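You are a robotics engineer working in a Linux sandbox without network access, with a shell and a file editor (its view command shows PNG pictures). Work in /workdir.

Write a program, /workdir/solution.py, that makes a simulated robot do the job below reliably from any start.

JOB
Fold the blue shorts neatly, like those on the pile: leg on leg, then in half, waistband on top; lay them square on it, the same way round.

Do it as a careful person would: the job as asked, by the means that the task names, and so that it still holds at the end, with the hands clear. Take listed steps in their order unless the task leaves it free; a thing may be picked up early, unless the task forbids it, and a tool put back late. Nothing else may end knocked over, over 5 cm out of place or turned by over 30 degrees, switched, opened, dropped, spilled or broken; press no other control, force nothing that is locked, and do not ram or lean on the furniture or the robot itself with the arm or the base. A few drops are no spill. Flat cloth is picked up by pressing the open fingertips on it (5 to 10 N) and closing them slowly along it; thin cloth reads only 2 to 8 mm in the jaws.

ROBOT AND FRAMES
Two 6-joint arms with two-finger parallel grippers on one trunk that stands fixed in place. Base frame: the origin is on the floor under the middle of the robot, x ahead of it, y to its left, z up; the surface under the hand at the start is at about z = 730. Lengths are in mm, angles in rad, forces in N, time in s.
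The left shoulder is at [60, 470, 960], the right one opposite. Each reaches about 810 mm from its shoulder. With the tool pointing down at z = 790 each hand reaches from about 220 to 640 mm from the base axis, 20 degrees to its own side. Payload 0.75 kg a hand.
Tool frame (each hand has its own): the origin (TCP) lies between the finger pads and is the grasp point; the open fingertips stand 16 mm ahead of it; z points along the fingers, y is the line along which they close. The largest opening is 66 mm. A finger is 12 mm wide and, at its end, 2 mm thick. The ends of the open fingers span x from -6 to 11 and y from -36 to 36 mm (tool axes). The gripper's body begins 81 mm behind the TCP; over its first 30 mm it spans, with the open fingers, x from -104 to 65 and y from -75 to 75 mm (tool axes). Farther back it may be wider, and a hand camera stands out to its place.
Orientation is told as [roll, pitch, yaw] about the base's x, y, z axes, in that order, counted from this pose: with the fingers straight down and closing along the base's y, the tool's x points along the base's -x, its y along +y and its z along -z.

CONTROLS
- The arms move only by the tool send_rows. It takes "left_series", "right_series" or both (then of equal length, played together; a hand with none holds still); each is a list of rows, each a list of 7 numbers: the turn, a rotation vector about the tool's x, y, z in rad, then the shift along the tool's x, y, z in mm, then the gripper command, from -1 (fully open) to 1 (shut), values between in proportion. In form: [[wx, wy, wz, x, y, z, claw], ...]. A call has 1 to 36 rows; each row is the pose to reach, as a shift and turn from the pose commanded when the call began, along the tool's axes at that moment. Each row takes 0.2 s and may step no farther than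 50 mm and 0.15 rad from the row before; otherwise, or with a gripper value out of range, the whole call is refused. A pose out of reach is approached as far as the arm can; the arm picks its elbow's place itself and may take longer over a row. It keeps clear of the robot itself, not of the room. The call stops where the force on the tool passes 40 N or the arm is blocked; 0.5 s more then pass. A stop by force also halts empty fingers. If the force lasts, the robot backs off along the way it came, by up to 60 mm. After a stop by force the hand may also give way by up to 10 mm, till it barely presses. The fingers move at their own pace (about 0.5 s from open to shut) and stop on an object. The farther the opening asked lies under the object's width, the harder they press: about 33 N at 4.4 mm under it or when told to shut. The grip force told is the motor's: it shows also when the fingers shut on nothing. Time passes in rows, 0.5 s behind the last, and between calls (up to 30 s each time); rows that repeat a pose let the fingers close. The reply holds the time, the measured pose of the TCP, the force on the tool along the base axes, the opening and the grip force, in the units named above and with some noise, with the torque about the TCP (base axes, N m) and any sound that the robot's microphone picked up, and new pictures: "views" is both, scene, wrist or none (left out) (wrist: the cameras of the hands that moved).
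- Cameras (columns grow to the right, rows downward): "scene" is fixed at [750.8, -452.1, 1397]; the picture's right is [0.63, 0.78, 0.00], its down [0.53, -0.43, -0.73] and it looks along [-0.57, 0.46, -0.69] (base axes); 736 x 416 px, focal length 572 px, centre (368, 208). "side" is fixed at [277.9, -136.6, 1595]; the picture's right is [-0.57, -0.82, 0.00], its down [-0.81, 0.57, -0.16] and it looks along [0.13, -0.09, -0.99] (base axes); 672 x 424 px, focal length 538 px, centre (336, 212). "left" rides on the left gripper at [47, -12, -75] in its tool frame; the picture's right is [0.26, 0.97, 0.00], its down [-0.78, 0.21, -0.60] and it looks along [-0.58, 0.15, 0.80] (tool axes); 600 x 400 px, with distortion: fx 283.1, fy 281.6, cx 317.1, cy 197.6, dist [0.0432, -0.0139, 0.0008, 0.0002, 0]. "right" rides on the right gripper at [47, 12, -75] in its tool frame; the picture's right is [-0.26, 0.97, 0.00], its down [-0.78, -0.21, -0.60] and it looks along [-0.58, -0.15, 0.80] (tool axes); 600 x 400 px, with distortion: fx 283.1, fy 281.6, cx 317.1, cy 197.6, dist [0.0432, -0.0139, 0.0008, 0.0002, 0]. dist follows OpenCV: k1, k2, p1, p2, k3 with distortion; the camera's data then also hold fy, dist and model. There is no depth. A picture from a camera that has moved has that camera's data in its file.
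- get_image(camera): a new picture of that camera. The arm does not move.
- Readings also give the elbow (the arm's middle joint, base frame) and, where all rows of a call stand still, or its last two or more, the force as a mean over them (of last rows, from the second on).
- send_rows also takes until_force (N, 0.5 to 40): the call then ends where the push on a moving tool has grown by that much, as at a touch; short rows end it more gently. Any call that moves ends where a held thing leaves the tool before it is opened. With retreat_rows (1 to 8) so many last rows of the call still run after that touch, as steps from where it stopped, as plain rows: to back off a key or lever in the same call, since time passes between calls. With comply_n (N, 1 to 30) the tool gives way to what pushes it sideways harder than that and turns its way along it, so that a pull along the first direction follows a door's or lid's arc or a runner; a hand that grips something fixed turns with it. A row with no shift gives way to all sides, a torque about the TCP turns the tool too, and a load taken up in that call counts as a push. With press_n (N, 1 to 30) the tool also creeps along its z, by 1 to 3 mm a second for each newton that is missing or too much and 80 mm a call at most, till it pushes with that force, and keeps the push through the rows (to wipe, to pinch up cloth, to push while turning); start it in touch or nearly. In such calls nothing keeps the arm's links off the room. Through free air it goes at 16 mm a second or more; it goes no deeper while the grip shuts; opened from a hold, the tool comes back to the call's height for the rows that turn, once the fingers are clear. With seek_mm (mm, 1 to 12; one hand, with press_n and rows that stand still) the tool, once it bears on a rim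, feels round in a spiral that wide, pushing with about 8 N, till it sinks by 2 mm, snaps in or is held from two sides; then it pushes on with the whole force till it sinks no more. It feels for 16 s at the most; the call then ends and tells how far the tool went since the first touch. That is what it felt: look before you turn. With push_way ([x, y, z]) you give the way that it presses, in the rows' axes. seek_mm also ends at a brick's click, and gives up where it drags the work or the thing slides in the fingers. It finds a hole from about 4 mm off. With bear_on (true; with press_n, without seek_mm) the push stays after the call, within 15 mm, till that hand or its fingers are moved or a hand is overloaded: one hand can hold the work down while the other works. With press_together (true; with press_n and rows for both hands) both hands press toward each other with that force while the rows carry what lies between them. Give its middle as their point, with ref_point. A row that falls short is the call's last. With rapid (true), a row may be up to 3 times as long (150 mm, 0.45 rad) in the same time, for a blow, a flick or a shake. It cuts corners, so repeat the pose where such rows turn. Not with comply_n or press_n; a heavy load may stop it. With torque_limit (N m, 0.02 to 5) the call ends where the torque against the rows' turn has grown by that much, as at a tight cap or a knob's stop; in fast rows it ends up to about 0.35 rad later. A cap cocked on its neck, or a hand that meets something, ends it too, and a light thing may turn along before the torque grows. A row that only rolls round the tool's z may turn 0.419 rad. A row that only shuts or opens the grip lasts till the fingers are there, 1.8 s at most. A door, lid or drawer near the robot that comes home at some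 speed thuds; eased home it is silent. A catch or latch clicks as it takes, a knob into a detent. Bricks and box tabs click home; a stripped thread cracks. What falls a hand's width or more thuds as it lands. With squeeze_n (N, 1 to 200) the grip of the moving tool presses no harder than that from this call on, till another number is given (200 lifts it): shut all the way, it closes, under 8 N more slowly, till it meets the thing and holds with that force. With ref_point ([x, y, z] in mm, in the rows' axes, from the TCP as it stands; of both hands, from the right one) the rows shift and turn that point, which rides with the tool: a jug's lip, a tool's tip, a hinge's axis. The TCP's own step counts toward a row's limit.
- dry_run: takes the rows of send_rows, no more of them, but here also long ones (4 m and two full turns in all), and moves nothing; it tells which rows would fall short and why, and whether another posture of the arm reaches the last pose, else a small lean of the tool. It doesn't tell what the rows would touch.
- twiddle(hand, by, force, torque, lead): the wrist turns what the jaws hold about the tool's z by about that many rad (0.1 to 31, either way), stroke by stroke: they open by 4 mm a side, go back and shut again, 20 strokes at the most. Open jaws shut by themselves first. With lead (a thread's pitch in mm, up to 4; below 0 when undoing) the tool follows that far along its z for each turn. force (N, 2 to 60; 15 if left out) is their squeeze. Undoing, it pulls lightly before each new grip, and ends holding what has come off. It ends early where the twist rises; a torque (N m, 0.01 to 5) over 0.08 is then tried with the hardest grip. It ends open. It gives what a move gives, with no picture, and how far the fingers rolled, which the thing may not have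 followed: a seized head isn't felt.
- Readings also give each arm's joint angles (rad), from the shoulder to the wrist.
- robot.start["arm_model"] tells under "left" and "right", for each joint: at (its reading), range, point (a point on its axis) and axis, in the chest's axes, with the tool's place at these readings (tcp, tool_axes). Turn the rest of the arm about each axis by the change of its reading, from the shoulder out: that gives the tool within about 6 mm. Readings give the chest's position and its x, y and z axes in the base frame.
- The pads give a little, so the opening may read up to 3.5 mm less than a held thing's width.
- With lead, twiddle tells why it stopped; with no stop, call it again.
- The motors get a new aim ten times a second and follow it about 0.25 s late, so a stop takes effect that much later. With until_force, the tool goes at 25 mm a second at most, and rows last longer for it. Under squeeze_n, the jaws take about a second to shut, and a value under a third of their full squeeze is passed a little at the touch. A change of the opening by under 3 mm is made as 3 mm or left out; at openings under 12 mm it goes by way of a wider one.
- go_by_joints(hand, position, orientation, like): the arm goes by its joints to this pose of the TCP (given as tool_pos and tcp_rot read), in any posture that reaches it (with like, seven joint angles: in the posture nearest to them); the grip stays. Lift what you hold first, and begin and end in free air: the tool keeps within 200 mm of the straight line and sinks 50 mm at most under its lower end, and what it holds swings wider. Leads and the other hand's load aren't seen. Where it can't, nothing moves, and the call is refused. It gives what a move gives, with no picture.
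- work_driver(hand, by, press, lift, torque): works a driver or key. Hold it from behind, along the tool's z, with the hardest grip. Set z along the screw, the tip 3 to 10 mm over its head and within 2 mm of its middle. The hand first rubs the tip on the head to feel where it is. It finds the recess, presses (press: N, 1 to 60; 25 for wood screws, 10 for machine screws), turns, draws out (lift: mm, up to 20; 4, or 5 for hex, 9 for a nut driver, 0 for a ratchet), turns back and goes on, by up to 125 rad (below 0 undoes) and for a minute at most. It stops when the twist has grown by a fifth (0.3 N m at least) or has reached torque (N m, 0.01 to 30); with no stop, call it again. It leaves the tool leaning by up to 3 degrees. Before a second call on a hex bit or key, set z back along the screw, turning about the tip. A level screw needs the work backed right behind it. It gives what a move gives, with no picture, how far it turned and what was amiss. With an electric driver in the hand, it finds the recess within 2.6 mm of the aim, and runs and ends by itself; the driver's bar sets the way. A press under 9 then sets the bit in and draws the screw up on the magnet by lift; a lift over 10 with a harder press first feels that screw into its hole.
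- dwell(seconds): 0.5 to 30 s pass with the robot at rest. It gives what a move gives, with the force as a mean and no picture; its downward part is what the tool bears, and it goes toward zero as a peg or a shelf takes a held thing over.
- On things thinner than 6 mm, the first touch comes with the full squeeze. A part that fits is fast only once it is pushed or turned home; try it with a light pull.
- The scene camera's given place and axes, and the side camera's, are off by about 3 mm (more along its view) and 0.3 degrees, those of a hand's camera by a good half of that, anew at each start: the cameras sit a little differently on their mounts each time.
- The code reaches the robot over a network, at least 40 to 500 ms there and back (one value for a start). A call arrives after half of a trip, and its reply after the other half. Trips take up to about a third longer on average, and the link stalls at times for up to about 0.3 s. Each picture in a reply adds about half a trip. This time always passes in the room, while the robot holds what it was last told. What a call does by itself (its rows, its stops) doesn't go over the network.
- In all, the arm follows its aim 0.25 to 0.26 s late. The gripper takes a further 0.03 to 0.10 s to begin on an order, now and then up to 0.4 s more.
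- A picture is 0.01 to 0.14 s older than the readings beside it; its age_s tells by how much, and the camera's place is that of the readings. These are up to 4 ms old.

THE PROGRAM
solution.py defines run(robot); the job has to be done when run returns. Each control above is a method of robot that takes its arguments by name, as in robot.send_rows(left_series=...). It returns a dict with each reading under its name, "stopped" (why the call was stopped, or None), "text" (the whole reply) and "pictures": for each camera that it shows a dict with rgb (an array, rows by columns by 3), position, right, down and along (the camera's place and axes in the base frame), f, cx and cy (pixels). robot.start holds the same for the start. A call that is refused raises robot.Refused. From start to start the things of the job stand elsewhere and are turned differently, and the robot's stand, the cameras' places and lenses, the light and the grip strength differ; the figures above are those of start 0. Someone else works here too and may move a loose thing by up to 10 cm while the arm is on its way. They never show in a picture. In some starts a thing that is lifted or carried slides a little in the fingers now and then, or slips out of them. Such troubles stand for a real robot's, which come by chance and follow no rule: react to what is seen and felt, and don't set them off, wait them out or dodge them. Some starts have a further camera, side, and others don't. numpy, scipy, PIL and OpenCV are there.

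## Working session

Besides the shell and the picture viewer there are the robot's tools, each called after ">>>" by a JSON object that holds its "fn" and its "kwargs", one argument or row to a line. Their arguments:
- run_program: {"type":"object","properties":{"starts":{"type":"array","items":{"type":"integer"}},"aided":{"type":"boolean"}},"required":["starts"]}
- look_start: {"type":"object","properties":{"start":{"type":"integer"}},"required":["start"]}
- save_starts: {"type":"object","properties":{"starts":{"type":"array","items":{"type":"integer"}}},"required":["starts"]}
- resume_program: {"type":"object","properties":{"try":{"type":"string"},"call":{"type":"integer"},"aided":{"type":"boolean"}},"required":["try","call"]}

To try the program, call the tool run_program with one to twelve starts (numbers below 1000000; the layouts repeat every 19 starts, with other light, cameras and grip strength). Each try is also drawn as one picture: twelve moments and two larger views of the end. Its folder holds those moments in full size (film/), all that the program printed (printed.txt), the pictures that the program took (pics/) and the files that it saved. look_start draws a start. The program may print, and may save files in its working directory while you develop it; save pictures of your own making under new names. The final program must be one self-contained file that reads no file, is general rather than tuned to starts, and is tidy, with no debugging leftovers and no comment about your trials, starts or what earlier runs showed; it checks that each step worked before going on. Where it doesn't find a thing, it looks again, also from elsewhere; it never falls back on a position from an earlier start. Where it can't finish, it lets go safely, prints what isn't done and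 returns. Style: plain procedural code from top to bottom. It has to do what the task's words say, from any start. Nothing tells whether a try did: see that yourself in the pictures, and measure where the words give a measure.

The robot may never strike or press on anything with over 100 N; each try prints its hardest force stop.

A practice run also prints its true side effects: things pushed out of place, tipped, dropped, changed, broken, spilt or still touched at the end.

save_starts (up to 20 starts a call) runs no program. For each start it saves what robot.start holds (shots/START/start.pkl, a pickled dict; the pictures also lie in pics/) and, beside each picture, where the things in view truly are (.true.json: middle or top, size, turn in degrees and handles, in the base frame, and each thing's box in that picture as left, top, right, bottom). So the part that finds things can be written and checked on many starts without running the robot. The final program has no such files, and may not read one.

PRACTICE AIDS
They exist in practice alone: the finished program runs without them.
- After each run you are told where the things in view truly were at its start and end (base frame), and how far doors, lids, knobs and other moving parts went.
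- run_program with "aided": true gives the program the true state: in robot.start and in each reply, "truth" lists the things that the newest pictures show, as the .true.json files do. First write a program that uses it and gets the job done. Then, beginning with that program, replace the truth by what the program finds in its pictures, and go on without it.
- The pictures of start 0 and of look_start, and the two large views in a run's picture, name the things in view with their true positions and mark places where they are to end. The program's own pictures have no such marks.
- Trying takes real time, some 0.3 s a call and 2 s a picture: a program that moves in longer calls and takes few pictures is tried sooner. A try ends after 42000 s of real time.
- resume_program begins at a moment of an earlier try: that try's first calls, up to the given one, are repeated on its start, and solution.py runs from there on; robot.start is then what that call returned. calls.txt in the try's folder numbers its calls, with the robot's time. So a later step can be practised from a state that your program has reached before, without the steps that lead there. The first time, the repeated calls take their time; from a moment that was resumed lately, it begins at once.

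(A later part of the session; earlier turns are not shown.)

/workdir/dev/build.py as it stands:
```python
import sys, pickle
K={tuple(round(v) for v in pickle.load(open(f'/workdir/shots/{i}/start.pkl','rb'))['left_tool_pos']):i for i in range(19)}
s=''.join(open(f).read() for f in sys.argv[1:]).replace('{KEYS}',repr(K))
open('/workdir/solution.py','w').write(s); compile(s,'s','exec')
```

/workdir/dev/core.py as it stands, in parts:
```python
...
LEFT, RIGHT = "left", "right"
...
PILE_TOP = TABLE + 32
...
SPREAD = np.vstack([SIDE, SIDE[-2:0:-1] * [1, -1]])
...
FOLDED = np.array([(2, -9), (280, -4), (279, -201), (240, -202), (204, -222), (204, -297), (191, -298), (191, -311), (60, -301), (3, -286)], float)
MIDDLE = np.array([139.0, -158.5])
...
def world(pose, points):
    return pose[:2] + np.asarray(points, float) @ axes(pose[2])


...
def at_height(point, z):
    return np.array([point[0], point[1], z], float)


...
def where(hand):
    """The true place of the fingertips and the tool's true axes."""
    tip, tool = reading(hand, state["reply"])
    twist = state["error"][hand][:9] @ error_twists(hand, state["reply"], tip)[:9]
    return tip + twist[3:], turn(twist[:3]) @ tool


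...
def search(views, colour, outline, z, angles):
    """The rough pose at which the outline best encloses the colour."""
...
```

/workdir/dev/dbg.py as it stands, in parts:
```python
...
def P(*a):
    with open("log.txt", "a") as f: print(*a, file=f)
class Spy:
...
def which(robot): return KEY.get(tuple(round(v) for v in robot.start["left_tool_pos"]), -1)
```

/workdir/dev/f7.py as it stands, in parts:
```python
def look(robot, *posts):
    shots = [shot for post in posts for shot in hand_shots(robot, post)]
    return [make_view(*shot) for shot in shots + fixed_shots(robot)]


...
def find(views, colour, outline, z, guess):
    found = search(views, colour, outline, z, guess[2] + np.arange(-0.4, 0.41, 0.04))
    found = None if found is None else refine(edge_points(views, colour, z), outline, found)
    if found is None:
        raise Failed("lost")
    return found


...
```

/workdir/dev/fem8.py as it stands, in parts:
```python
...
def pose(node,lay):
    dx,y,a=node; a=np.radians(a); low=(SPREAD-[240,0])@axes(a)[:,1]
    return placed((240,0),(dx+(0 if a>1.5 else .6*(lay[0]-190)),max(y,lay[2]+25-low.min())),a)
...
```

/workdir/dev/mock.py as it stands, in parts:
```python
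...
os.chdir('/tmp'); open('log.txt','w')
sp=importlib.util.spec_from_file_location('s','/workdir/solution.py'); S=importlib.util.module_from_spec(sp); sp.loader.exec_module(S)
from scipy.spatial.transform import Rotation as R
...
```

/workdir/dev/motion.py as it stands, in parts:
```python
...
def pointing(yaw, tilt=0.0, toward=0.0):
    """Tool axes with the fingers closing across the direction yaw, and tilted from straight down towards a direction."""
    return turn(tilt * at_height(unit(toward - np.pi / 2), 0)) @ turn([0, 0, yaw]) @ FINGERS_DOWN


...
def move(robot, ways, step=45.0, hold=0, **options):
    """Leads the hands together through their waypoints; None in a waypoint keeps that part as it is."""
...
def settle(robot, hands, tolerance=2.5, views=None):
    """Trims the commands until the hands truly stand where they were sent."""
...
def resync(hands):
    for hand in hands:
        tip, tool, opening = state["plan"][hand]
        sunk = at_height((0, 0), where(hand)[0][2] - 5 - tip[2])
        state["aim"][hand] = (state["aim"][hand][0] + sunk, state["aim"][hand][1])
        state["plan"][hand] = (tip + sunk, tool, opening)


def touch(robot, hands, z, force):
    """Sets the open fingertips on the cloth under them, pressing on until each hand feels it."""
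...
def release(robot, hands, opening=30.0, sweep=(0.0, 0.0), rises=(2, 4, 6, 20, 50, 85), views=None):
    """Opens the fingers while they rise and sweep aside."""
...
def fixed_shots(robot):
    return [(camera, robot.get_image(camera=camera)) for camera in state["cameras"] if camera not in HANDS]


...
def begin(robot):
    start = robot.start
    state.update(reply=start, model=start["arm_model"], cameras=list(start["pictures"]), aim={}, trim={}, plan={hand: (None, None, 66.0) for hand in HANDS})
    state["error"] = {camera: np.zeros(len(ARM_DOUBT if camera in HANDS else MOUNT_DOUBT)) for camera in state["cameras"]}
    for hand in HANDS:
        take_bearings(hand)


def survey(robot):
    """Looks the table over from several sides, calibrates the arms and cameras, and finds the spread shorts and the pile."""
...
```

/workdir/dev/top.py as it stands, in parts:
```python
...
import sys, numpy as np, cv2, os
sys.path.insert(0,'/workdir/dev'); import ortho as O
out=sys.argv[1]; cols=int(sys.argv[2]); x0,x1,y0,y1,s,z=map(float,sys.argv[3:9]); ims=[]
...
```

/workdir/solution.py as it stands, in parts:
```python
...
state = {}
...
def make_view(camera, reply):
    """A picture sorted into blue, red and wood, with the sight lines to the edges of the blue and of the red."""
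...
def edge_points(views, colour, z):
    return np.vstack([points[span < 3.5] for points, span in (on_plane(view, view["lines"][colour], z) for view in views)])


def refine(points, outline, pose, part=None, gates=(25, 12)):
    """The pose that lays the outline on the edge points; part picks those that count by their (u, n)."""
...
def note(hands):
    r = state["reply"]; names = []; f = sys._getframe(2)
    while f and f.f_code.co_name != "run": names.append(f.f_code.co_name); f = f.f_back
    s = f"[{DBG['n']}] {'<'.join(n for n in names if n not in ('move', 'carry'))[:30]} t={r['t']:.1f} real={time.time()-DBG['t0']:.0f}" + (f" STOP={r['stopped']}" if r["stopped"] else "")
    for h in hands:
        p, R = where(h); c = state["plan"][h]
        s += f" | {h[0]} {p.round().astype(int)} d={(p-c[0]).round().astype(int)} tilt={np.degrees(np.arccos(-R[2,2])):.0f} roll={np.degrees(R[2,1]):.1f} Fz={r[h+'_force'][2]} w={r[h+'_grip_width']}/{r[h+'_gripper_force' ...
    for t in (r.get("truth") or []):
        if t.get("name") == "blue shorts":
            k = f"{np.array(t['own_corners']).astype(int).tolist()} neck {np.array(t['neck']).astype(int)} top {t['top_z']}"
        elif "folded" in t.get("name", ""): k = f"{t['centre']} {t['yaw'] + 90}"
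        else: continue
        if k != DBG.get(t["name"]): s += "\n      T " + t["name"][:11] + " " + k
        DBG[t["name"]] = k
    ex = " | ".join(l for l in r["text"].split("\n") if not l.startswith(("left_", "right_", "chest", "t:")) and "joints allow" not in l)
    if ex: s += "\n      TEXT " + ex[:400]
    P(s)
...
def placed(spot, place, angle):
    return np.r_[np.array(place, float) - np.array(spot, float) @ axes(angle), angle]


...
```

View /workdir/pics/s.png

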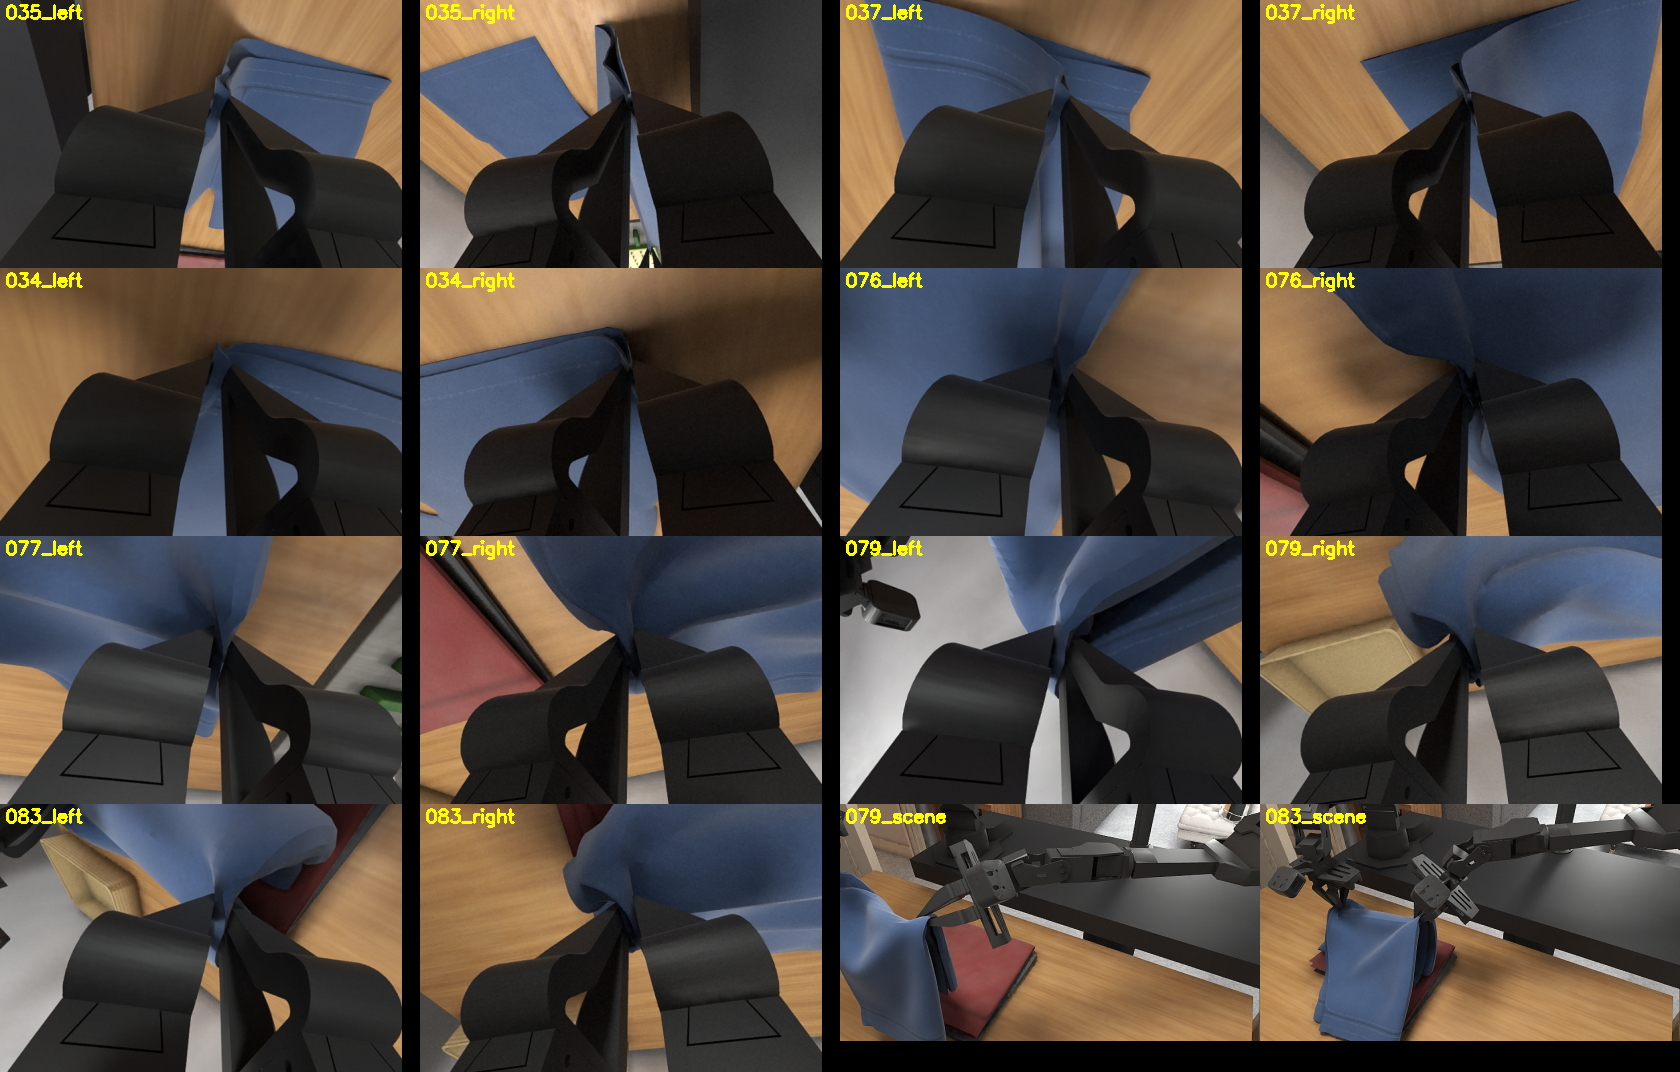

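```bash
cd /workdir && cat > dev/e14.py <<'E'


def run(robot):
    k = which(robot); robot = Spy(robot); begin(robot)
    shorts, pile = survey(robot)
    tests = [(0.45, 8), (0.0, 4), (0.45, 5), (0.25, 5), (0.0, 8), (0.45, 3), (0.25, 8)]
    tests = tests[k % 7:] + tests[:k % 7]
    for tilt, force in tests:
        try:
            home = find(look(robot, {RIGHT: ((max(world(pile, MIDDLE)[0] - 130, 290), world(pile, MIDDLE)[1] - 40, 1080), 0.0, 0.0)}), "red", FOLDED, 749, pile)
            spot = MIDDLE + [0, 60]
            def tool(pose): return pointing(pose[2] + np.pi / 2, tilt, pose[2] - np.pi / 2)
            P("TEST", tilt, force)
            place = world(home, spot)
            move(robot, {RIGHT: [(at_height(place, PILE_TOP + 60), tool(home), 66.0), (at_height(place, PILE_TOP + 18),)]}, hold=1)
            settle(robot, [RIGHT])
            touch(robot, [RIGHT], PILE_TOP, force)
            room = np.clip(world(shorts, SPREAD)[:, 1].min() - world(pile, FOLDED)[:, 1].max() - 15, 10, 120)
            for goals in (([0, room, 0], [0, -25, 0]), ([0, room, 0], [0, -25, 0]), ([0, room, 0],), ([0, 0, 0],)):
                move(robot, {RIGHT: [(at_height(world(pile + g, spot), PILE_TOP + 6), tool(pile + g)) for g in goals]}, 25, hold=1, press_n=force)
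            resync([RIGHT])
        except Failed as why:
            P("FAILED", why)
        release(robot, [RIGHT], 66.0)
E
sed -i 's/return \[(camera, robot.get_image(camera=camera)) for camera in state\["cameras"\] if camera not in HANDS\]/return [(camera, robot.get_image(camera=camera)) for camera in state["cameras"] if camera not in HANDS]/' dev/motion.py
python dev/build.py dev/core.py dev/motion.py dev/dbg.py dev/f7.py dev/e14.py
```

```text
(no output)
```

>>> {"fn": "run_program", "kwargs": {
  "starts": [0,1,2,3,4,8],
  "aided": true
}}

```text
start 0: the program ran to its end; ended at 168 s after 92 calls; force stops 0; side effects: none; picture: runs/022_start0/film.png
truly, at the start (base frame, mm): blue shorts middle [478.0, -110.0, 733.0], its own corners (two of the hem, then the upper outer ends) [[240.0, 207.0, 736.0], [240.0, -427.0, 736.0], [720.0, -308.0, 737.0], [719.0, 85.0, 740.0]], the middle of its top edge [720.0, -110.0, 732.0], 100% lying open; folded red shorts middle [492.0, -614.0, 754.0], turned -86.0 degrees; folded grey shorts middle [485.0, -614.0, 738.0], turned -89.0 degrees
truly, at the end (base frame, mm): blue shorts middle [478.0, -110.0, 733.0], its own corners (two of the hem, then the upper outer ends) [[240.0, 207.0, 736.0], [240.0, -427.0, 736.0], [720.0, -308.0, 737.0], [719.0, 85.0, 740.0]], the middle of its top edge [720.0, -110.0, 732.0], 100% lying open; folded red shorts middle [490.0, -620.0, 754.0], turned -89.0 degrees; folded grey shorts middle [483.0, -623.0, 738.0], turned -92.0 degrees; washing basket middle [785.0, -670.0, 767.0], turned -87.0 degrees; short hedge middle [405.0, 445.0, 746.0], turned -92.0 degrees; short hedge middle [457.0, 440.0, 746.0], turned -93.0 degrees; short hedge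 middle [509.0, 450.0, 746.0], turned -88.0 degrees

start 1: the program ran to its end; ended at 152 s after 85 calls; force stops 0; side effects: none; picture: runs/022_start1/film.png
truly, at the start (base frame, mm): blue shorts middle [420.0, 82.0, 733.0], its own corners (two of the hem, then the upper outer ends) [[181.0, 398.0, 737.0], [183.0, -236.0, 736.0], [662.0, -115.0, 737.0], [660.0, 277.0, 741.0]], the middle of its top edge [662.0, 83.0, 732.0], 100% lying open
truly, at the end (base frame, mm): blue shorts middle [420.0, 82.0, 732.0], its own corners (two of the hem, then the upper outer ends) [[181.0, 399.0, 735.0], [184.0, -236.0, 733.0], [662.0, -116.0, 736.0], [660.0, 278.0, 740.0]], the middle of its top edge [662.0, 83.0, 732.0], 100% lying open; folded red shorts middle [351.0, -504.0, 754.0], turned -103.0 degrees; folded grey shorts middle [351.0, -496.0, 738.0], turned -105.0 degrees; washing basket middle [685.0, -520.0, 767.0], turned -87.0 degrees; short hedge middle [305.0, 595.0, 746.0], turned -92.0 degrees; short hedge middle [357.0, 590.0, 746.0], turned -93.0 degrees; short hedge middle [409.0, 600.0, 746.0], turned -88.0 degrees; short hedge middle [461.0, 592.0, 746.0], turned -88.0 degrees

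start 2: the program ran to its end; ended at 144 s after 86 calls; force stops 0; side effects: none; picture: runs/022_start2/film.png
truly, at the start (base frame, mm): blue shorts middle [428.0, -110.0, 733.0], its own corners (two of the hem, then the upper outer ends) [[190.0, 207.0, 736.0], [190.0, -427.0, 736.0], [670.0, -308.0, 737.0], [669.0, 85.0, 740.0]], the middle of its top edge [670.0, -110.0, 732.0], 100% lying open; folded red shorts middle [383.0, -641.0, 754.0], turned -90.0 degrees; folded grey shorts middle [375.0, -642.0, 738.0], turned -93.0 degrees
truly, at the end (base frame, mm): blue shorts middle [428.0, -110.0, 733.0], its own corners (two of the hem, then the upper outer ends) [[190.0, 207.0, 736.0], [190.0, -427.0, 736.0], [670.0, -308.0, 737.0], [669.0, 85.0, 740.0]], the middle of its top edge [670.0, -110.0, 732.0], 100% lying open; folded red shorts middle [364.0, -635.0, 754.0], turned -105.0 degrees; folded grey shorts middle [359.0, -646.0, 738.0], turned -105.0 degrees; short hedge middle [355.0, 445.0, 746.0], turned -92.0 degrees; washing basket middle [735.0, -670.0, 767.0], turned -87.0 degrees; short hedge middle [407.0, 440.0, 746.0], turned -93.0 degrees; short hedge middle [459.0, 450.0, 746.0], turned -88.0 degrees; short hedge middle [511.0, 442.0, 746.0], turned -88.0 degrees

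start 3: the program ran to its end; ended at 130 s after 82 calls; force stops 0; side effects: none; picture: runs/022_start3/film.png
truly, at the start (base frame, mm): blue shorts middle [428.0, -60.0, 733.0], its own corners (two of the hem, then the upper outer ends) [[190.0, 257.0, 736.0], [190.0, -377.0, 736.0], [670.0, -258.0, 737.0], [669.0, 135.0, 740.0]], the middle of its top edge [670.0, -60.0, 732.0], 100% lying open; folded red shorts middle [404.0, -567.0, 754.0], turned -91.0 degrees
truly, at the end (base frame, mm): blue shorts middle [428.0, -60.0, 733.0], its own corners (two of the hem, then the upper outer ends) [[190.0, 257.0, 736.0], [190.0, -377.0, 736.0], [670.0, -258.0, 737.0], [669.0, 135.0, 740.0]], the middle of its top edge [670.0, -60.0, 732.0], 100% lying open; folded red shorts middle [414.0, -573.0, 754.0], turned -85.0 degrees; folded grey shorts middle [408.0, -572.0, 738.0], turned -88.0 degrees; washing basket middle [735.0, -620.0, 767.0], turned -87.0 degrees; short hedge middle [355.0, 495.0, 746.0], turned -92.0 degrees; short hedge middle [407.0, 490.0, 746.0], turned -93.0 degrees; short hedge middle [459.0, 500.0, 746.0], turned -88.0 degrees; short hedge middle [511.0, 492.0, 746.0], turned -88.0 degrees

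start 4: the program ran to its end; ended at 162 s after 84 calls; force stops 0; side effects: none; picture: runs/022_start4/film.png
truly, at the start (base frame, mm): blue shorts middle [428.0, 40.0, 733.0], its own corners (two of the hem, then the upper outer ends) [[190.0, 357.0, 736.0], [190.0, -277.0, 736.0], [670.0, -158.0, 737.0], [669.0, 235.0, 740.0]], the middle of its top edge [670.0, 40.0, 732.0], 100% lying open; folded red shorts middle [373.0, -480.0, 754.0], turned -88.0 degrees; folded grey shorts middle [366.0, -481.0, 738.0], turned -90.0 degrees
truly, at the end (base frame, mm): blue shorts middle [428.0, 40.0, 733.0], its own corners (two of the hem, then the upper outer ends) [[190.0, 357.0, 736.0], [190.0, -277.0, 736.0], [670.0, -158.0, 737.0], [669.0, 235.0, 740.0]], the middle of its top edge [670.0, 40.0, 732.0], 100% lying open; folded red shorts middle [370.0, -510.0, 754.0], turned -92.0 degrees; folded grey shorts middle [361.0, -510.0, 738.0], turned -95.0 degrees; washing basket middle [735.0, -520.0, 767.0], turned -87.0 degrees; short hedge middle [355.0, 595.0, 746.0], turned -92.0 degrees; short hedge middle [407.0, 590.0, 746.0], turned -93.0 degrees; short hedge middle [459.0, 600.0, 746.0], turned -88.0 degrees

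start 8: the program ran to its end; ended at 137 s after 82 calls; force stops 1, the hardest at 40 N; side effects: none; picture: runs/022_start8/film.png
truly, at the start (base frame, mm): blue shorts middle [428.0, -10.0, 733.0], its own corners (two of the hem, then the upper outer ends) [[190.0, 307.0, 736.0], [190.0, -327.0, 736.0], [670.0, -208.0, 737.0], [669.0, 185.0, 740.0]], the middle of its top edge [670.0, -10.0, 732.0], 100% lying open; folded red shorts middle [382.0, -509.0, 754.0], turned -86.0 degrees; folded grey shorts middle [375.0, -509.0, 738.0], turned -89.0 degrees
truly, at the end (base frame, mm): blue shorts middle [428.0, -10.0, 732.0], its own corners (two of the hem, then the upper outer ends) [[190.0, 307.0, 736.0], [190.0, -327.0, 736.0], [670.0, -209.0, 736.0], [669.0, 185.0, 740.0]], the middle of its top edge [670.0, -10.0, 732.0], 100% lying open; folded red shorts middle [389.0, -522.0, 754.0], turned -85.0 degrees; folded grey shorts middle [382.0, -525.0, 738.0], turned -88.0 degrees; short hedge middle [355.0, 545.0, 746.0], turned -92.0 degrees; washing basket middle [735.0, -570.0, 767.0], turned -87.0 degrees; short hedge middle [407.0, 540.0, 746.0], turned -93.0 degrees; short hedge middle [459.0, 550.0, 746.0], turned -88.0 degrees; short hedge middle [511.0, 542.0, 746.0], turned -88.0 degrees
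```

```bash
cd /workdir && python - <<'E'
import re,collections
R=collections.defaultdict(list)
for k in (0,1,2,3,4,8):
    cur=None
    for l in open(f'runs/022_start{k}/log.txt'):
        if l.startswith('TEST'): cur=[k,[],[],[]]; R[l.strip()].append(cur)
        elif cur is not None:
            m=re.search(r'^\[\d+\] (\S*) .*r \[(.*?)\] d=\[(.*?)\].*Fz=(\S+)',l)
            if m and (m.group(1).startswith('touch') or m.group(1).startswith('t=') or m.group(1)==''):
                cur[1].append(('T' if m.group(1).startswith('touch') else '')+m.group(4)+('STOP' if 'STOP' in l else '')); cur[2].append([int(v) for v in m.group(2).split()])
            m=re.search(r'folded red +\[(.*?)\] (\S+)',l)
            if m: cur[3].append((len(cur[1]),[int(float(v)) for v in m.group(1).split(',')][:2],float(m.group(2))))
for t,v in sorted(R.items()):
    print(t)
    for k,F,p,red in v: print('  ',k,' '.join(F),'| hand y',[q[1] for q in p],'z',[q[2] for q in p],'| red',[(a,b[1],int(c)) for a,b,c in red])
E
```

```text
TEST 0.0 4
   0 3.2 T2.2 T6.6 6.3 4.4 8.6 5.8 | hand y [-577, -562, -562, -570, -571, -552, -551] z [774, 764, 759, 758, 758, 758, 758] | red [(4, -631, 5), (5, -628, 5), (6, -613, 3), (7, -612, 3)]
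   1 2.8 T10.6 7.0 7.0 7.5 6.5 | hand y [-404, -401, -420, -420, -351, -395] z [785, 762, 762, 762, 762, 762] | red [(2, -463, -3), (3, -477, -4), (4, -478, 0), (5, -415, 7), (6, -455, 7), (6, -456, 7)]
   2 3.0 T3.3 T7.2 7.0 5.7 7.9 5.4 | hand y [-625, -626, -626, -601, -602, -547, -577] z [788, 760, 759, 759, 759, 758, 759] | red [(3, -685, -5), (4, -658, -12), (5, -656, -17), (6, -605, -15), (7, -634, -15), (7, -635, -15)]
   3 3.2 T16.0 7.8 6.8 7.0 6.8 | hand y [-516, -510, -523, -526, -492, -501] z [785, 762, 762, 762, 762, 762] | red [(2, -571, 4), (3, -584, 3), (5, -555, 5), (6, -558, 5), (6, -558, 5)]
   4 1.9 T7.2 9.2 6.8 6.6 9.2 | hand y [-444, -439, -438, -438, -399, -415] z [786, 761, 760, 760, 761, 760] | red [(3, -499, 5), (4, -494, 4), (5, -461, -1), (6, -465, -1), (6, -465, -1)]
   8 3.1 T8.2 7.1 8.3 21.3 4.7 | hand y [-453, -447, -468, -467, -442, -444] z [786, 762, 762, 762, 761, 762] | red [(2, -509, 4), (3, -511, 4), (4, -511, 4), (5, -494, 2), (6, -494, 2)]
TEST 0.0 8
   0 2.4 T15.1 8.9 9.5 8.8 10.5 | hand y [-565, -560, -571, -571, -554, -553] z [786, 756, 757, 757, 757, 758] | red [(2, -620, 1), (3, -633, 3), (4, -633, 4), (5, -619, 3), (6, -618, 3), (6, -618, 3)]
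   1 3.5 T5.5 11.6 11.5 9.2 11.5 | hand y [-474, -473, -419, -419, -352, -393] z [790, 761, 761, 761, 762, 761] | red [(2, -534, -13), (3, -486, -9), (4, -480, -11), (5, -416, -13), (6, -453, -13), (6, -455, -13)]
   2 2.5 T20.0 12.5 12.6 9.6 14.1 | hand y [-596, -596, -598, -599, -546, -574] z [790, 757, 758, 758, 758, 758] | red [(2, -655, 2), (3, -656, 3), (4, -656, 3), (5, -605, 0), (6, -630, 1), (6, -630, 1)]
   3 2.8 T10.5 12.1 12.8 12.7 11.8 | hand y [-504, -502, -524, -523, -491, -499] z [785, 762, 762, 762, 761, 762] | red [(2, -564, -1), (3, -582, 0), (4, -580, 0), (5, -554, -2), (6, -557, -1), (6, -558, -1)]
   4 2.7 T12.2 12.4 13.2 8.3 9.9 | hand y [-419, -419, -436, -436, -399, -412] z [786, 760, 760, 760, 760, 760] | red [(2, -480, 2), (3, -495, 2), (4, -489, 2), (5, -455, 1), (6, -463, 1), (6, -464, 1)]
   8 3.2 T3.5STOP | hand y [-450, -448] z [789, 762] | red [(2, -510, 2), (2, -510, 2)]
TEST 0.25 5
   0 2.1 T3.3 T8.9 8.7 9.0 9.2 9.9 | hand y [-573, -563, -563, -573, -573, -557, -557] z [778, 760, 759, 758, 758, 758, 758] | red [(3, -623, 1), (4, -634, 3), (5, -634, 3), (6, -620, 1), (7, -620, 1)]
   1 2.9 T10.4 -1.4 0.4 13.3 0.8 | hand y [-504, -502, -424, -424, -357, -398] z [792, 762, 764, 763, 762, 763] | red [(2, -563, -1), (3, -481, -10), (4, -523, -11), (5, -496, -13), (6, -534, -13)]
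   2 2.5 T2.0 T8.1 2.5 3.0 8.4 4.3 | hand y [-599, -600, -600, -601, -602, -548, -576] z [790, 759, 759, 760, 761, 759, 759] | red [(2, -658, -6), (4, -661, -2), (5, -661, 1), (6, -628, 2), (7, -655, 2), (7, -655, 2)]
   3 2.5 T11.0 6.5 8.4 11.7 13.4 | hand y [-511, -507, -525, -525, -494, -500] z [788, 762, 762, 762, 762, 762] | red [(2, -567, -1), (3, -585, -2), (4, -587, 0), (5, -559, -2), (6, -564, -1), (6, -564, -1)]
   4 2.7 T14.6 2.1 3.3 13.5 7.7 | hand y [-438, -434, -440, -440, -404, -414] z [789, 761, 761, 761, 761, 761] | red [(2, -495, 0), (3, -502, 0), (4, -519, 1), (5, -500, -2), (6, -509, -2), (6, -510, -2)]
   8 2.7 T10.0 1.9 4.8 14.0 10.0 | hand y [-452, -446, -467, -465, -445, -445] z [788, 762, 763, 762, 762, 762] | red [(2, -509, 2), (3, -527, 0), (4, -529, 2), (5, -510, 2), (6, -510, 2)]
TEST 0.25 8
   0 2.7 T14.3 11.4 12.9 11.5 11.9 | hand y [-572, -560, -571, -570, -556, -556] z [785, 757, 757, 757, 758, 757] | red [(2, -620, 1), (3, -633, 3), (4, -632, 3), (5, -620, 1), (6, -620, 1)]
   1 3.2 T17.2 1.8 2.4 20.9 2.7 | hand y [-475, -479, -424, -425, -362, -399] z [794, 762, 763, 763, 762, 763] | red [(2, -536, -19), (3, -489, -18), (4, -497, -21), (5, -450, -20), (6, -484, -19), (6, -484, -19)]
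   2 2.7 T13.7 2.7 1.5 16.0 6.1 | hand y [-620, -625, -603, -603, -554, -577] z [794, 758, 760, 760, 759, 759] | red [(2, -683, -4), (3, -662, -5), (4, -676, -8), (5, -642, -10), (6, -665, -10), (6, -666, -9)]
   3 2.3 T14.1 9.5 9.4 17.3 16.7 | hand y [-507, -508, -524, -524, -498, -498] z [790, 762, 762, 762, 762, 761] | red [(2, -568, 2), (3, -583, 0), (4, -584, 0), (5, -560, 1), (6, -561, 1)]
   4 2.2 T16.5 3.7 3.3 17.7 8.8 | hand y [-436, -434, -441, -441, -407, -415] z [790, 760, 761, 761, 760, 761] | red [(2, -494, 1), (3, -501, 1), (4, -503, 3), (5, -476, 5), (6, -483, 5), (6, -484, 5)]
   8 3.6 T15.3 5.6 7.0 21.2 12.6 | hand y [-467, -465, -467, -466, -447, -447] z [787, 761, 762, 762, 761, 762] | red [(2, -526, 3), (3, -527, 4), (4, -528, 4), (5, -510, 4), (6, -510, 4)]
TEST 0.45 3
   0 2.6 T2.5 T6.5 4.9 7.9 5.3 8.6 | hand y [-553, -562, -562, -575, -578, -558, -558] z [786, 759, 759, 758, 758, 759, 758] | red [(4, -633, 3), (5, -634, 4), (6, -620, 1), (7, -620, 1), (7, -620, 1)]
   1 2.3 T5.4 -4.2 -4.1 2.6 -3.7 | hand y [-397, -395, -423, -425, -349, -398] z [782, 764, 766, 766, 767, 764] | red [(3, -470, -13), (4, -500, -18), (6, -536, -19), (6, -536, -19)]
   2 2.7 T3.1 -4.1 3.3 6.0 0.9 | hand y [-575, -573, -601, -606, -546, -577] z [785, 763, 762, 762, 760, 761] | red [(3, -662, -2), (5, -659, -2), (6, -683, -4)]
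   3 3.9 T7.0 2.4 3.7 9.0 8.5 | hand y [-497, -497, -526, -525, -495, -501] z [782, 764, 764, 763, 763, 763] | red [(2, -558, -1), (3, -580, -2), (4, -585, -1), (5, -565, 2), (6, -567, 2), (6, -568, 2)]
   4 2.4 T3.9 -1.5 3.9 12.0 4.2 | hand y [-401, -403, -442, -441, -408, -416] z [786, 763, 763, 761, 761, 761] | red [(3, -495, 2), (4, -506, 0), (5, -486, 0), (6, -494, 1), (6, -494, 1)]
   8 3.2 T7.8 -0.1 2.6 8.5 5.7 | hand y [-449, -449, -468, -468, -447, -447] z [780, 763, 763, 763, 763, 763] | red [(2, -510, 2), (3, -529, 2), (4, -539, 2), (5, -526, 3), (6, -526, 3)]
TEST 0.45 5
   0 3.0 T8.8 4.3 8.3 9.5 11.2 | hand y [-548, -555, -573, -578, -559, -558] z [789, 758, 758, 758, 759, 758] | red [(2, -613, 3), (3, -631, 4), (4, -638, 5), (5, -623, 1), (6, -623, 1)]
   1 2.7 T11.8 -2.7 -2.6 2.4 -0.6 | hand y [-397, -396, -424, -425, -353, -402] z [786, 763, 765, 765, 761, 757] | red [(2, -456, 7), (3, -472, 2), (4, -525, -1), (6, -562, -1), (6, -563, -1)]
   2 1.8 T9.7 -2.8 5.8 21.6 -0.1 | hand y [-586, -585, -601, -604, -557, -578] z [785, 760, 761, 759, 759, 760] | red [(2, -641, 0), (3, -660, -3), (4, -678, -2), (5, -638, -5), (6, -658, -6)]
   3 2.4 T9.7 1.1 5.3 12.5 11.1 | hand y [-500, -499, -526, -526, -497, -502] z [785, 763, 764, 763, 763, 762] | red [(2, -558, 5), (3, -585, 3), (4, -592, 3), (5, -569, 5), (6, -572, 5), (6, -573, 5)]
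   4 2.5 T11.3 -1.2 6.2 21.9 5.7 | hand y [-403, -405, -442, -441, -412, -417] z [787, 761, 763, 761, 761, 761] | red [(2, -465, -1), (3, -498, 0), (4, -516, -2), (5, -490, 0), (6, -495, 0), (6, -495, 0)]
   8 2.3 T10.9 -1.0 8.0 20.3 13.3 | hand y [-429, -434, -471, -472, -455, -455] z [781, 763, 764, 763, 762, 762] | red [(2, -494, 2), (3, -523, 3), (4, -524, 3), (5, -509, 2), (6, -509, 2)]
TEST 0.45 8
   0 3.0 T11.4 7.0 11.7 11.7 14.2 | hand y [-550, -556, -573, -577, -560, -560] z [787, 758, 758, 758, 758, 758] | red [(2, -614, 4), (3, -630, 5), (4, -636, 4), (5, -622, 2), (6, -622, 2)]
   1 2.8 T15.2 0.1 -1.3 23.1 0.6 | hand y [-428, -427, -425, -425, -366, -399] z [791, 762, 765, 765, 762, 764] | red [(2, -484, -19), (3, -482, -14), (4, -502, -15), (5, -473, -13), (6, -504, -13)]
   2 3.2 T16.6 -0.8 3.7 21.6 1.4 | hand y [-612, -612, -604, -605, -558, -580] z [788, 759, 761, 760, 759, 760] | red [(2, -666, -9), (3, -660, -2), (4, -699, -1), (5, -664, -5), (6, -685, -5), (6, -685, -5)]
   3 2.8 T14.5 3.1 4.9 17.4 17.3 | hand y [-500, -504, -529, -529, -503, -504] z [785, 762, 763, 763, 762, 762] | red [(2, -561, 1), (3, -585, 0), (4, -590, 2), (5, -570, 4), (6, -571, 4)]
   4 2.3 T16.9 -0.2 0.2 18.6 8.4 | hand y [-424, -426, -442, -442, -410, -418] z [787, 761, 762, 762, 761, 761] | red [(2, -484, 5), (3, -499, 5), (4, -509, 6), (5, -491, 7), (6, -498, 7), (6, -498, 8)]
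   8 2.0 T15.8 4.0 3.9 19.9 16.6 | hand y [-447, -449, -466, -467, -451, -451] z [782, 762, 763, 763, 762, 762] | red [(2, -510, 4), (3, -526, 5), (4, -532, 6), (5, -522, 5), (6, -522, 5)]
```

```bash
cd /workdir && cat > dev/replay.py <<'E'
# offline replay of the pictures of a run
import pickle, glob, os, sys, importlib.util, numpy as np, cv2
np.set_printoptions(suppress=True,precision=1,linewidth=200)
def module(path='/workdir/solution.py'):
    sp=importlib.util.spec_from_file_location('s',path); S=importlib.util.module_from_spec(sp); sp.loader.exec_module(S); S.P=lambda *a:None; return S
def replies(run):
    out=[]; f=open(f'/workdir/runs/{run}/replies.pkl','rb')
    while True:
        try: out.append(pickle.load(f))
        except EOFError: break
    pre=sorted({os.path.basename(p)[:3] for p in glob.glob(f'/workdir/runs/{run}/pics/*.png')})[1:]
    assert len(pre)==len(out),(len(pre),len(out))
    return [(n,stage,p,r) for (n,stage,r),p in zip(out,pre)]
def views(S,run,items):
    out=[]
    for n,stage,p,r in items:
        for c in r['pictures']:
            r['pictures'][c]['rgb']=cv2.imread(f'/workdir/runs/{run}/pics/{p}_{c}.png')[...,::-1].copy(); out.append(S.make_view(c,r))
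    return out
def load(S,run,name):
    st,k,n,t,r=pickle.load(open(f'/workdir/runs/{run}/{name}.pkl','rb')); S.state.update(st); S.state['reply']=r; return k
def truth(r):
    t=[t for t in r.get('truth') or [] if t['name']=='blue shorts']
    return np.array(t[0]['own_corners']) if t else None
E
cat > dev/t_corner.py <<'E'
import sys; sys.path.insert(0,'/workdir/dev')
from replay import *
S=module(); ims=[]
for run in ('021_start3','021_start4','021_start8'):
    k=load(S,run,'gripped'); R=[x for x in replies(run) if x[1]=='gripped' and len(x[3]['pictures'])==3]
    pose=S.placed((240,0),(375,S.world(k['shorts'],(240,0))[1]),(k['shorts'][2]+np.pi/2)/2)
    for item in R:
        V=views(S,run,[item]); T=truth(item[3]); pts=S.edge_points(V,'blue',733)
        pose=S.refine(pts,S.HALVED,pose,lambda u,n:n<-150,(35,12))
        im=np.full((640,520,3),255,'u1'); f=lambda p:(int(330-p[1]),int(800-p[0]))
        f=lambda p:(int((300-p[1])*0.8),int((800-p[0])*0.8))
        for v,c in zip(V,((255,0,0),(0,160,0),(0,0,255))):
            for p in S.edge_points([v],'blue',733): cv2.circle(im,f(p),1,{'left':(255,0,0),'right':(0,160,0),'scene':(0,0,255)}[v['camera']],-1)
        cv2.polylines(im,[np.array([f(p) for p in S.world(pose,S.HALVED)])],True,(150,150,150))
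        for p in T[1:3]: cv2.circle(im,f(p),5,(0,0,0))
        ims.append(im[:400])
        for hand,corner,t in (('right',(0,-318),T[1]),('left',(483,-198),T[2])):
            p=S.edge_points([v for v in V if v['camera']==hand],'blue',733); c=np.array(corner)
            q=S.refine(p,S.HALVED,pose,lambda u,n:np.hypot(u-c[0],n-c[1])<75,(40,15,6))
            print(run,item[0],hand,'whole',S.world(pose,c)-t[:2],'local',None if q is None else S.world(q,c)-t[:2], t)
cv2.imwrite('/workdir/pics/s.png',np.vstack([np.hstack(ims[0::2]),np.hstack(ims[1::2])]))
E
python dev/t_corner.py
```

```text
021_start3 29 right whole [-4.5  0.1] local None [ 714. -258.  734.]
021_start3 29 left whole [-15.3  20.1] local [0.3 7.7] [573. 196. 734.]
021_start3 31 right whole [-3.7 -0.8] local [-3.2  0.1] [ 714. -258.  734.]
021_start3 31 left whole [-12.8  18.7] local [0.9 7.2] [573. 197. 734.]
021_start4 27 right whole [-40.5 -65.6] local None [ 735. -214.  736.]
021_start4 27 left whole [4.5 0.6] local [5.6 0.5] [575. 204. 735.]
021_start4 29 right whole [-34.9 -64.2] local None [ 734. -214.  736.]
021_start4 29 left whole [5.4 0.1] local [ 7.6 -1.5] [575. 205. 735.]
021_start8 35 right whole [ -3.4 -13.8] local None [ 698. -278.  734.]
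021_start8 35 left whole [-3.2  6.7] local [-0.5  6.9] [572. 183. 735.]
021_start8 37 right whole [2.1 1.9] local [2.5 2.6] [ 698. -278.  733.]
021_start8 37 left whole [-10.7  17.3] local [2.2 5.6] [570. 184. 736.]
```

View /workdir/pics/s.png

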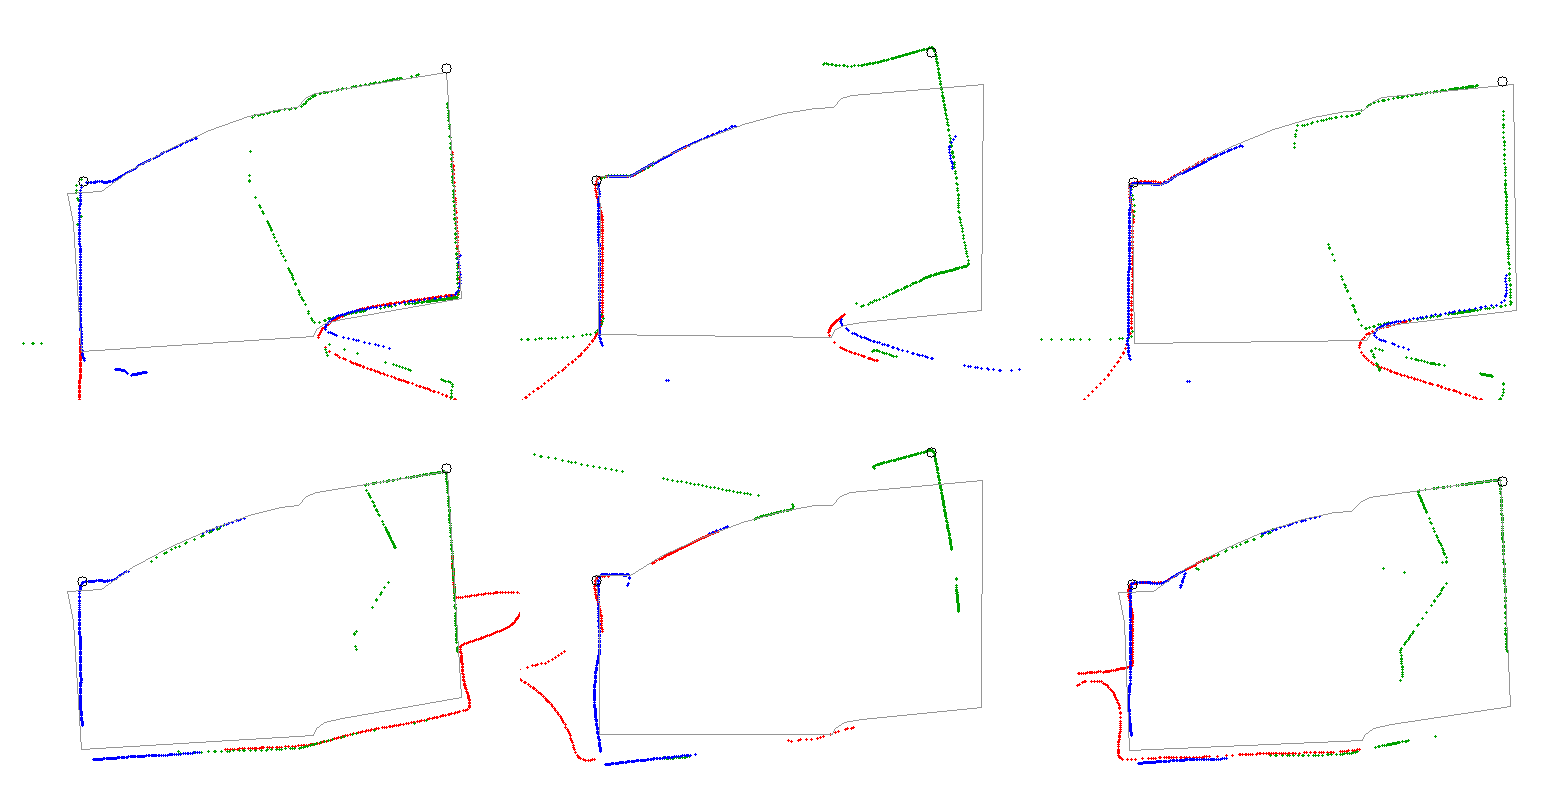

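```bash
cd /workdir && cat > dev/t_hover.py <<'E'
import sys; sys.path.insert(0,'/workdir/dev')
from replay import *
S=module(); ims=[]
for run,name,key,out in (('021_start3','turned','turned','SPREAD'),('021_start4','turned','turned','SPREAD'),('021_start8','turned','turned','SPREAD'),('021_start3','fetched','halved','HALVED')):
    k=load(S,run,name); item=[x for x in replies(run) if x[1]==name][0]; V=views(S,run,[item]); pose=k[key]; S.state['reply']=item[3]
    for v in V:
        tip=S.where(v['camera'])[0]; im=np.full((280,420,3),255,'u1'); f=lambda p:(int(210-(p[1]-tip[1])*1.4),int(140-(p[0]-tip[0])*1.4))
        for p in S.edge_points([v],'blue',733): cv2.circle(im,f(p),1,(255,0,0),-1)
        cv2.polylines(im,[np.array([f(p) for p in S.world(pose,getattr(S,out))])],True,(150,150,150)); cv2.circle(im,f(tip),3,(0,0,255),-1)
        for p in truth(item[3]): cv2.circle(im,f(p),5,(0,0,0))
        ims.append(np.vstack([cv2.resize(item[3]['pictures'][v['camera']]['rgb'][...,::-1],(420,280)),im]))
cv2.imwrite('/workdir/pics/s.png',np.vstack([np.hstack(ims[:4]),np.hstack(ims[4:])]))
E
python dev/t_hover.py
```

```text
(no output)
```

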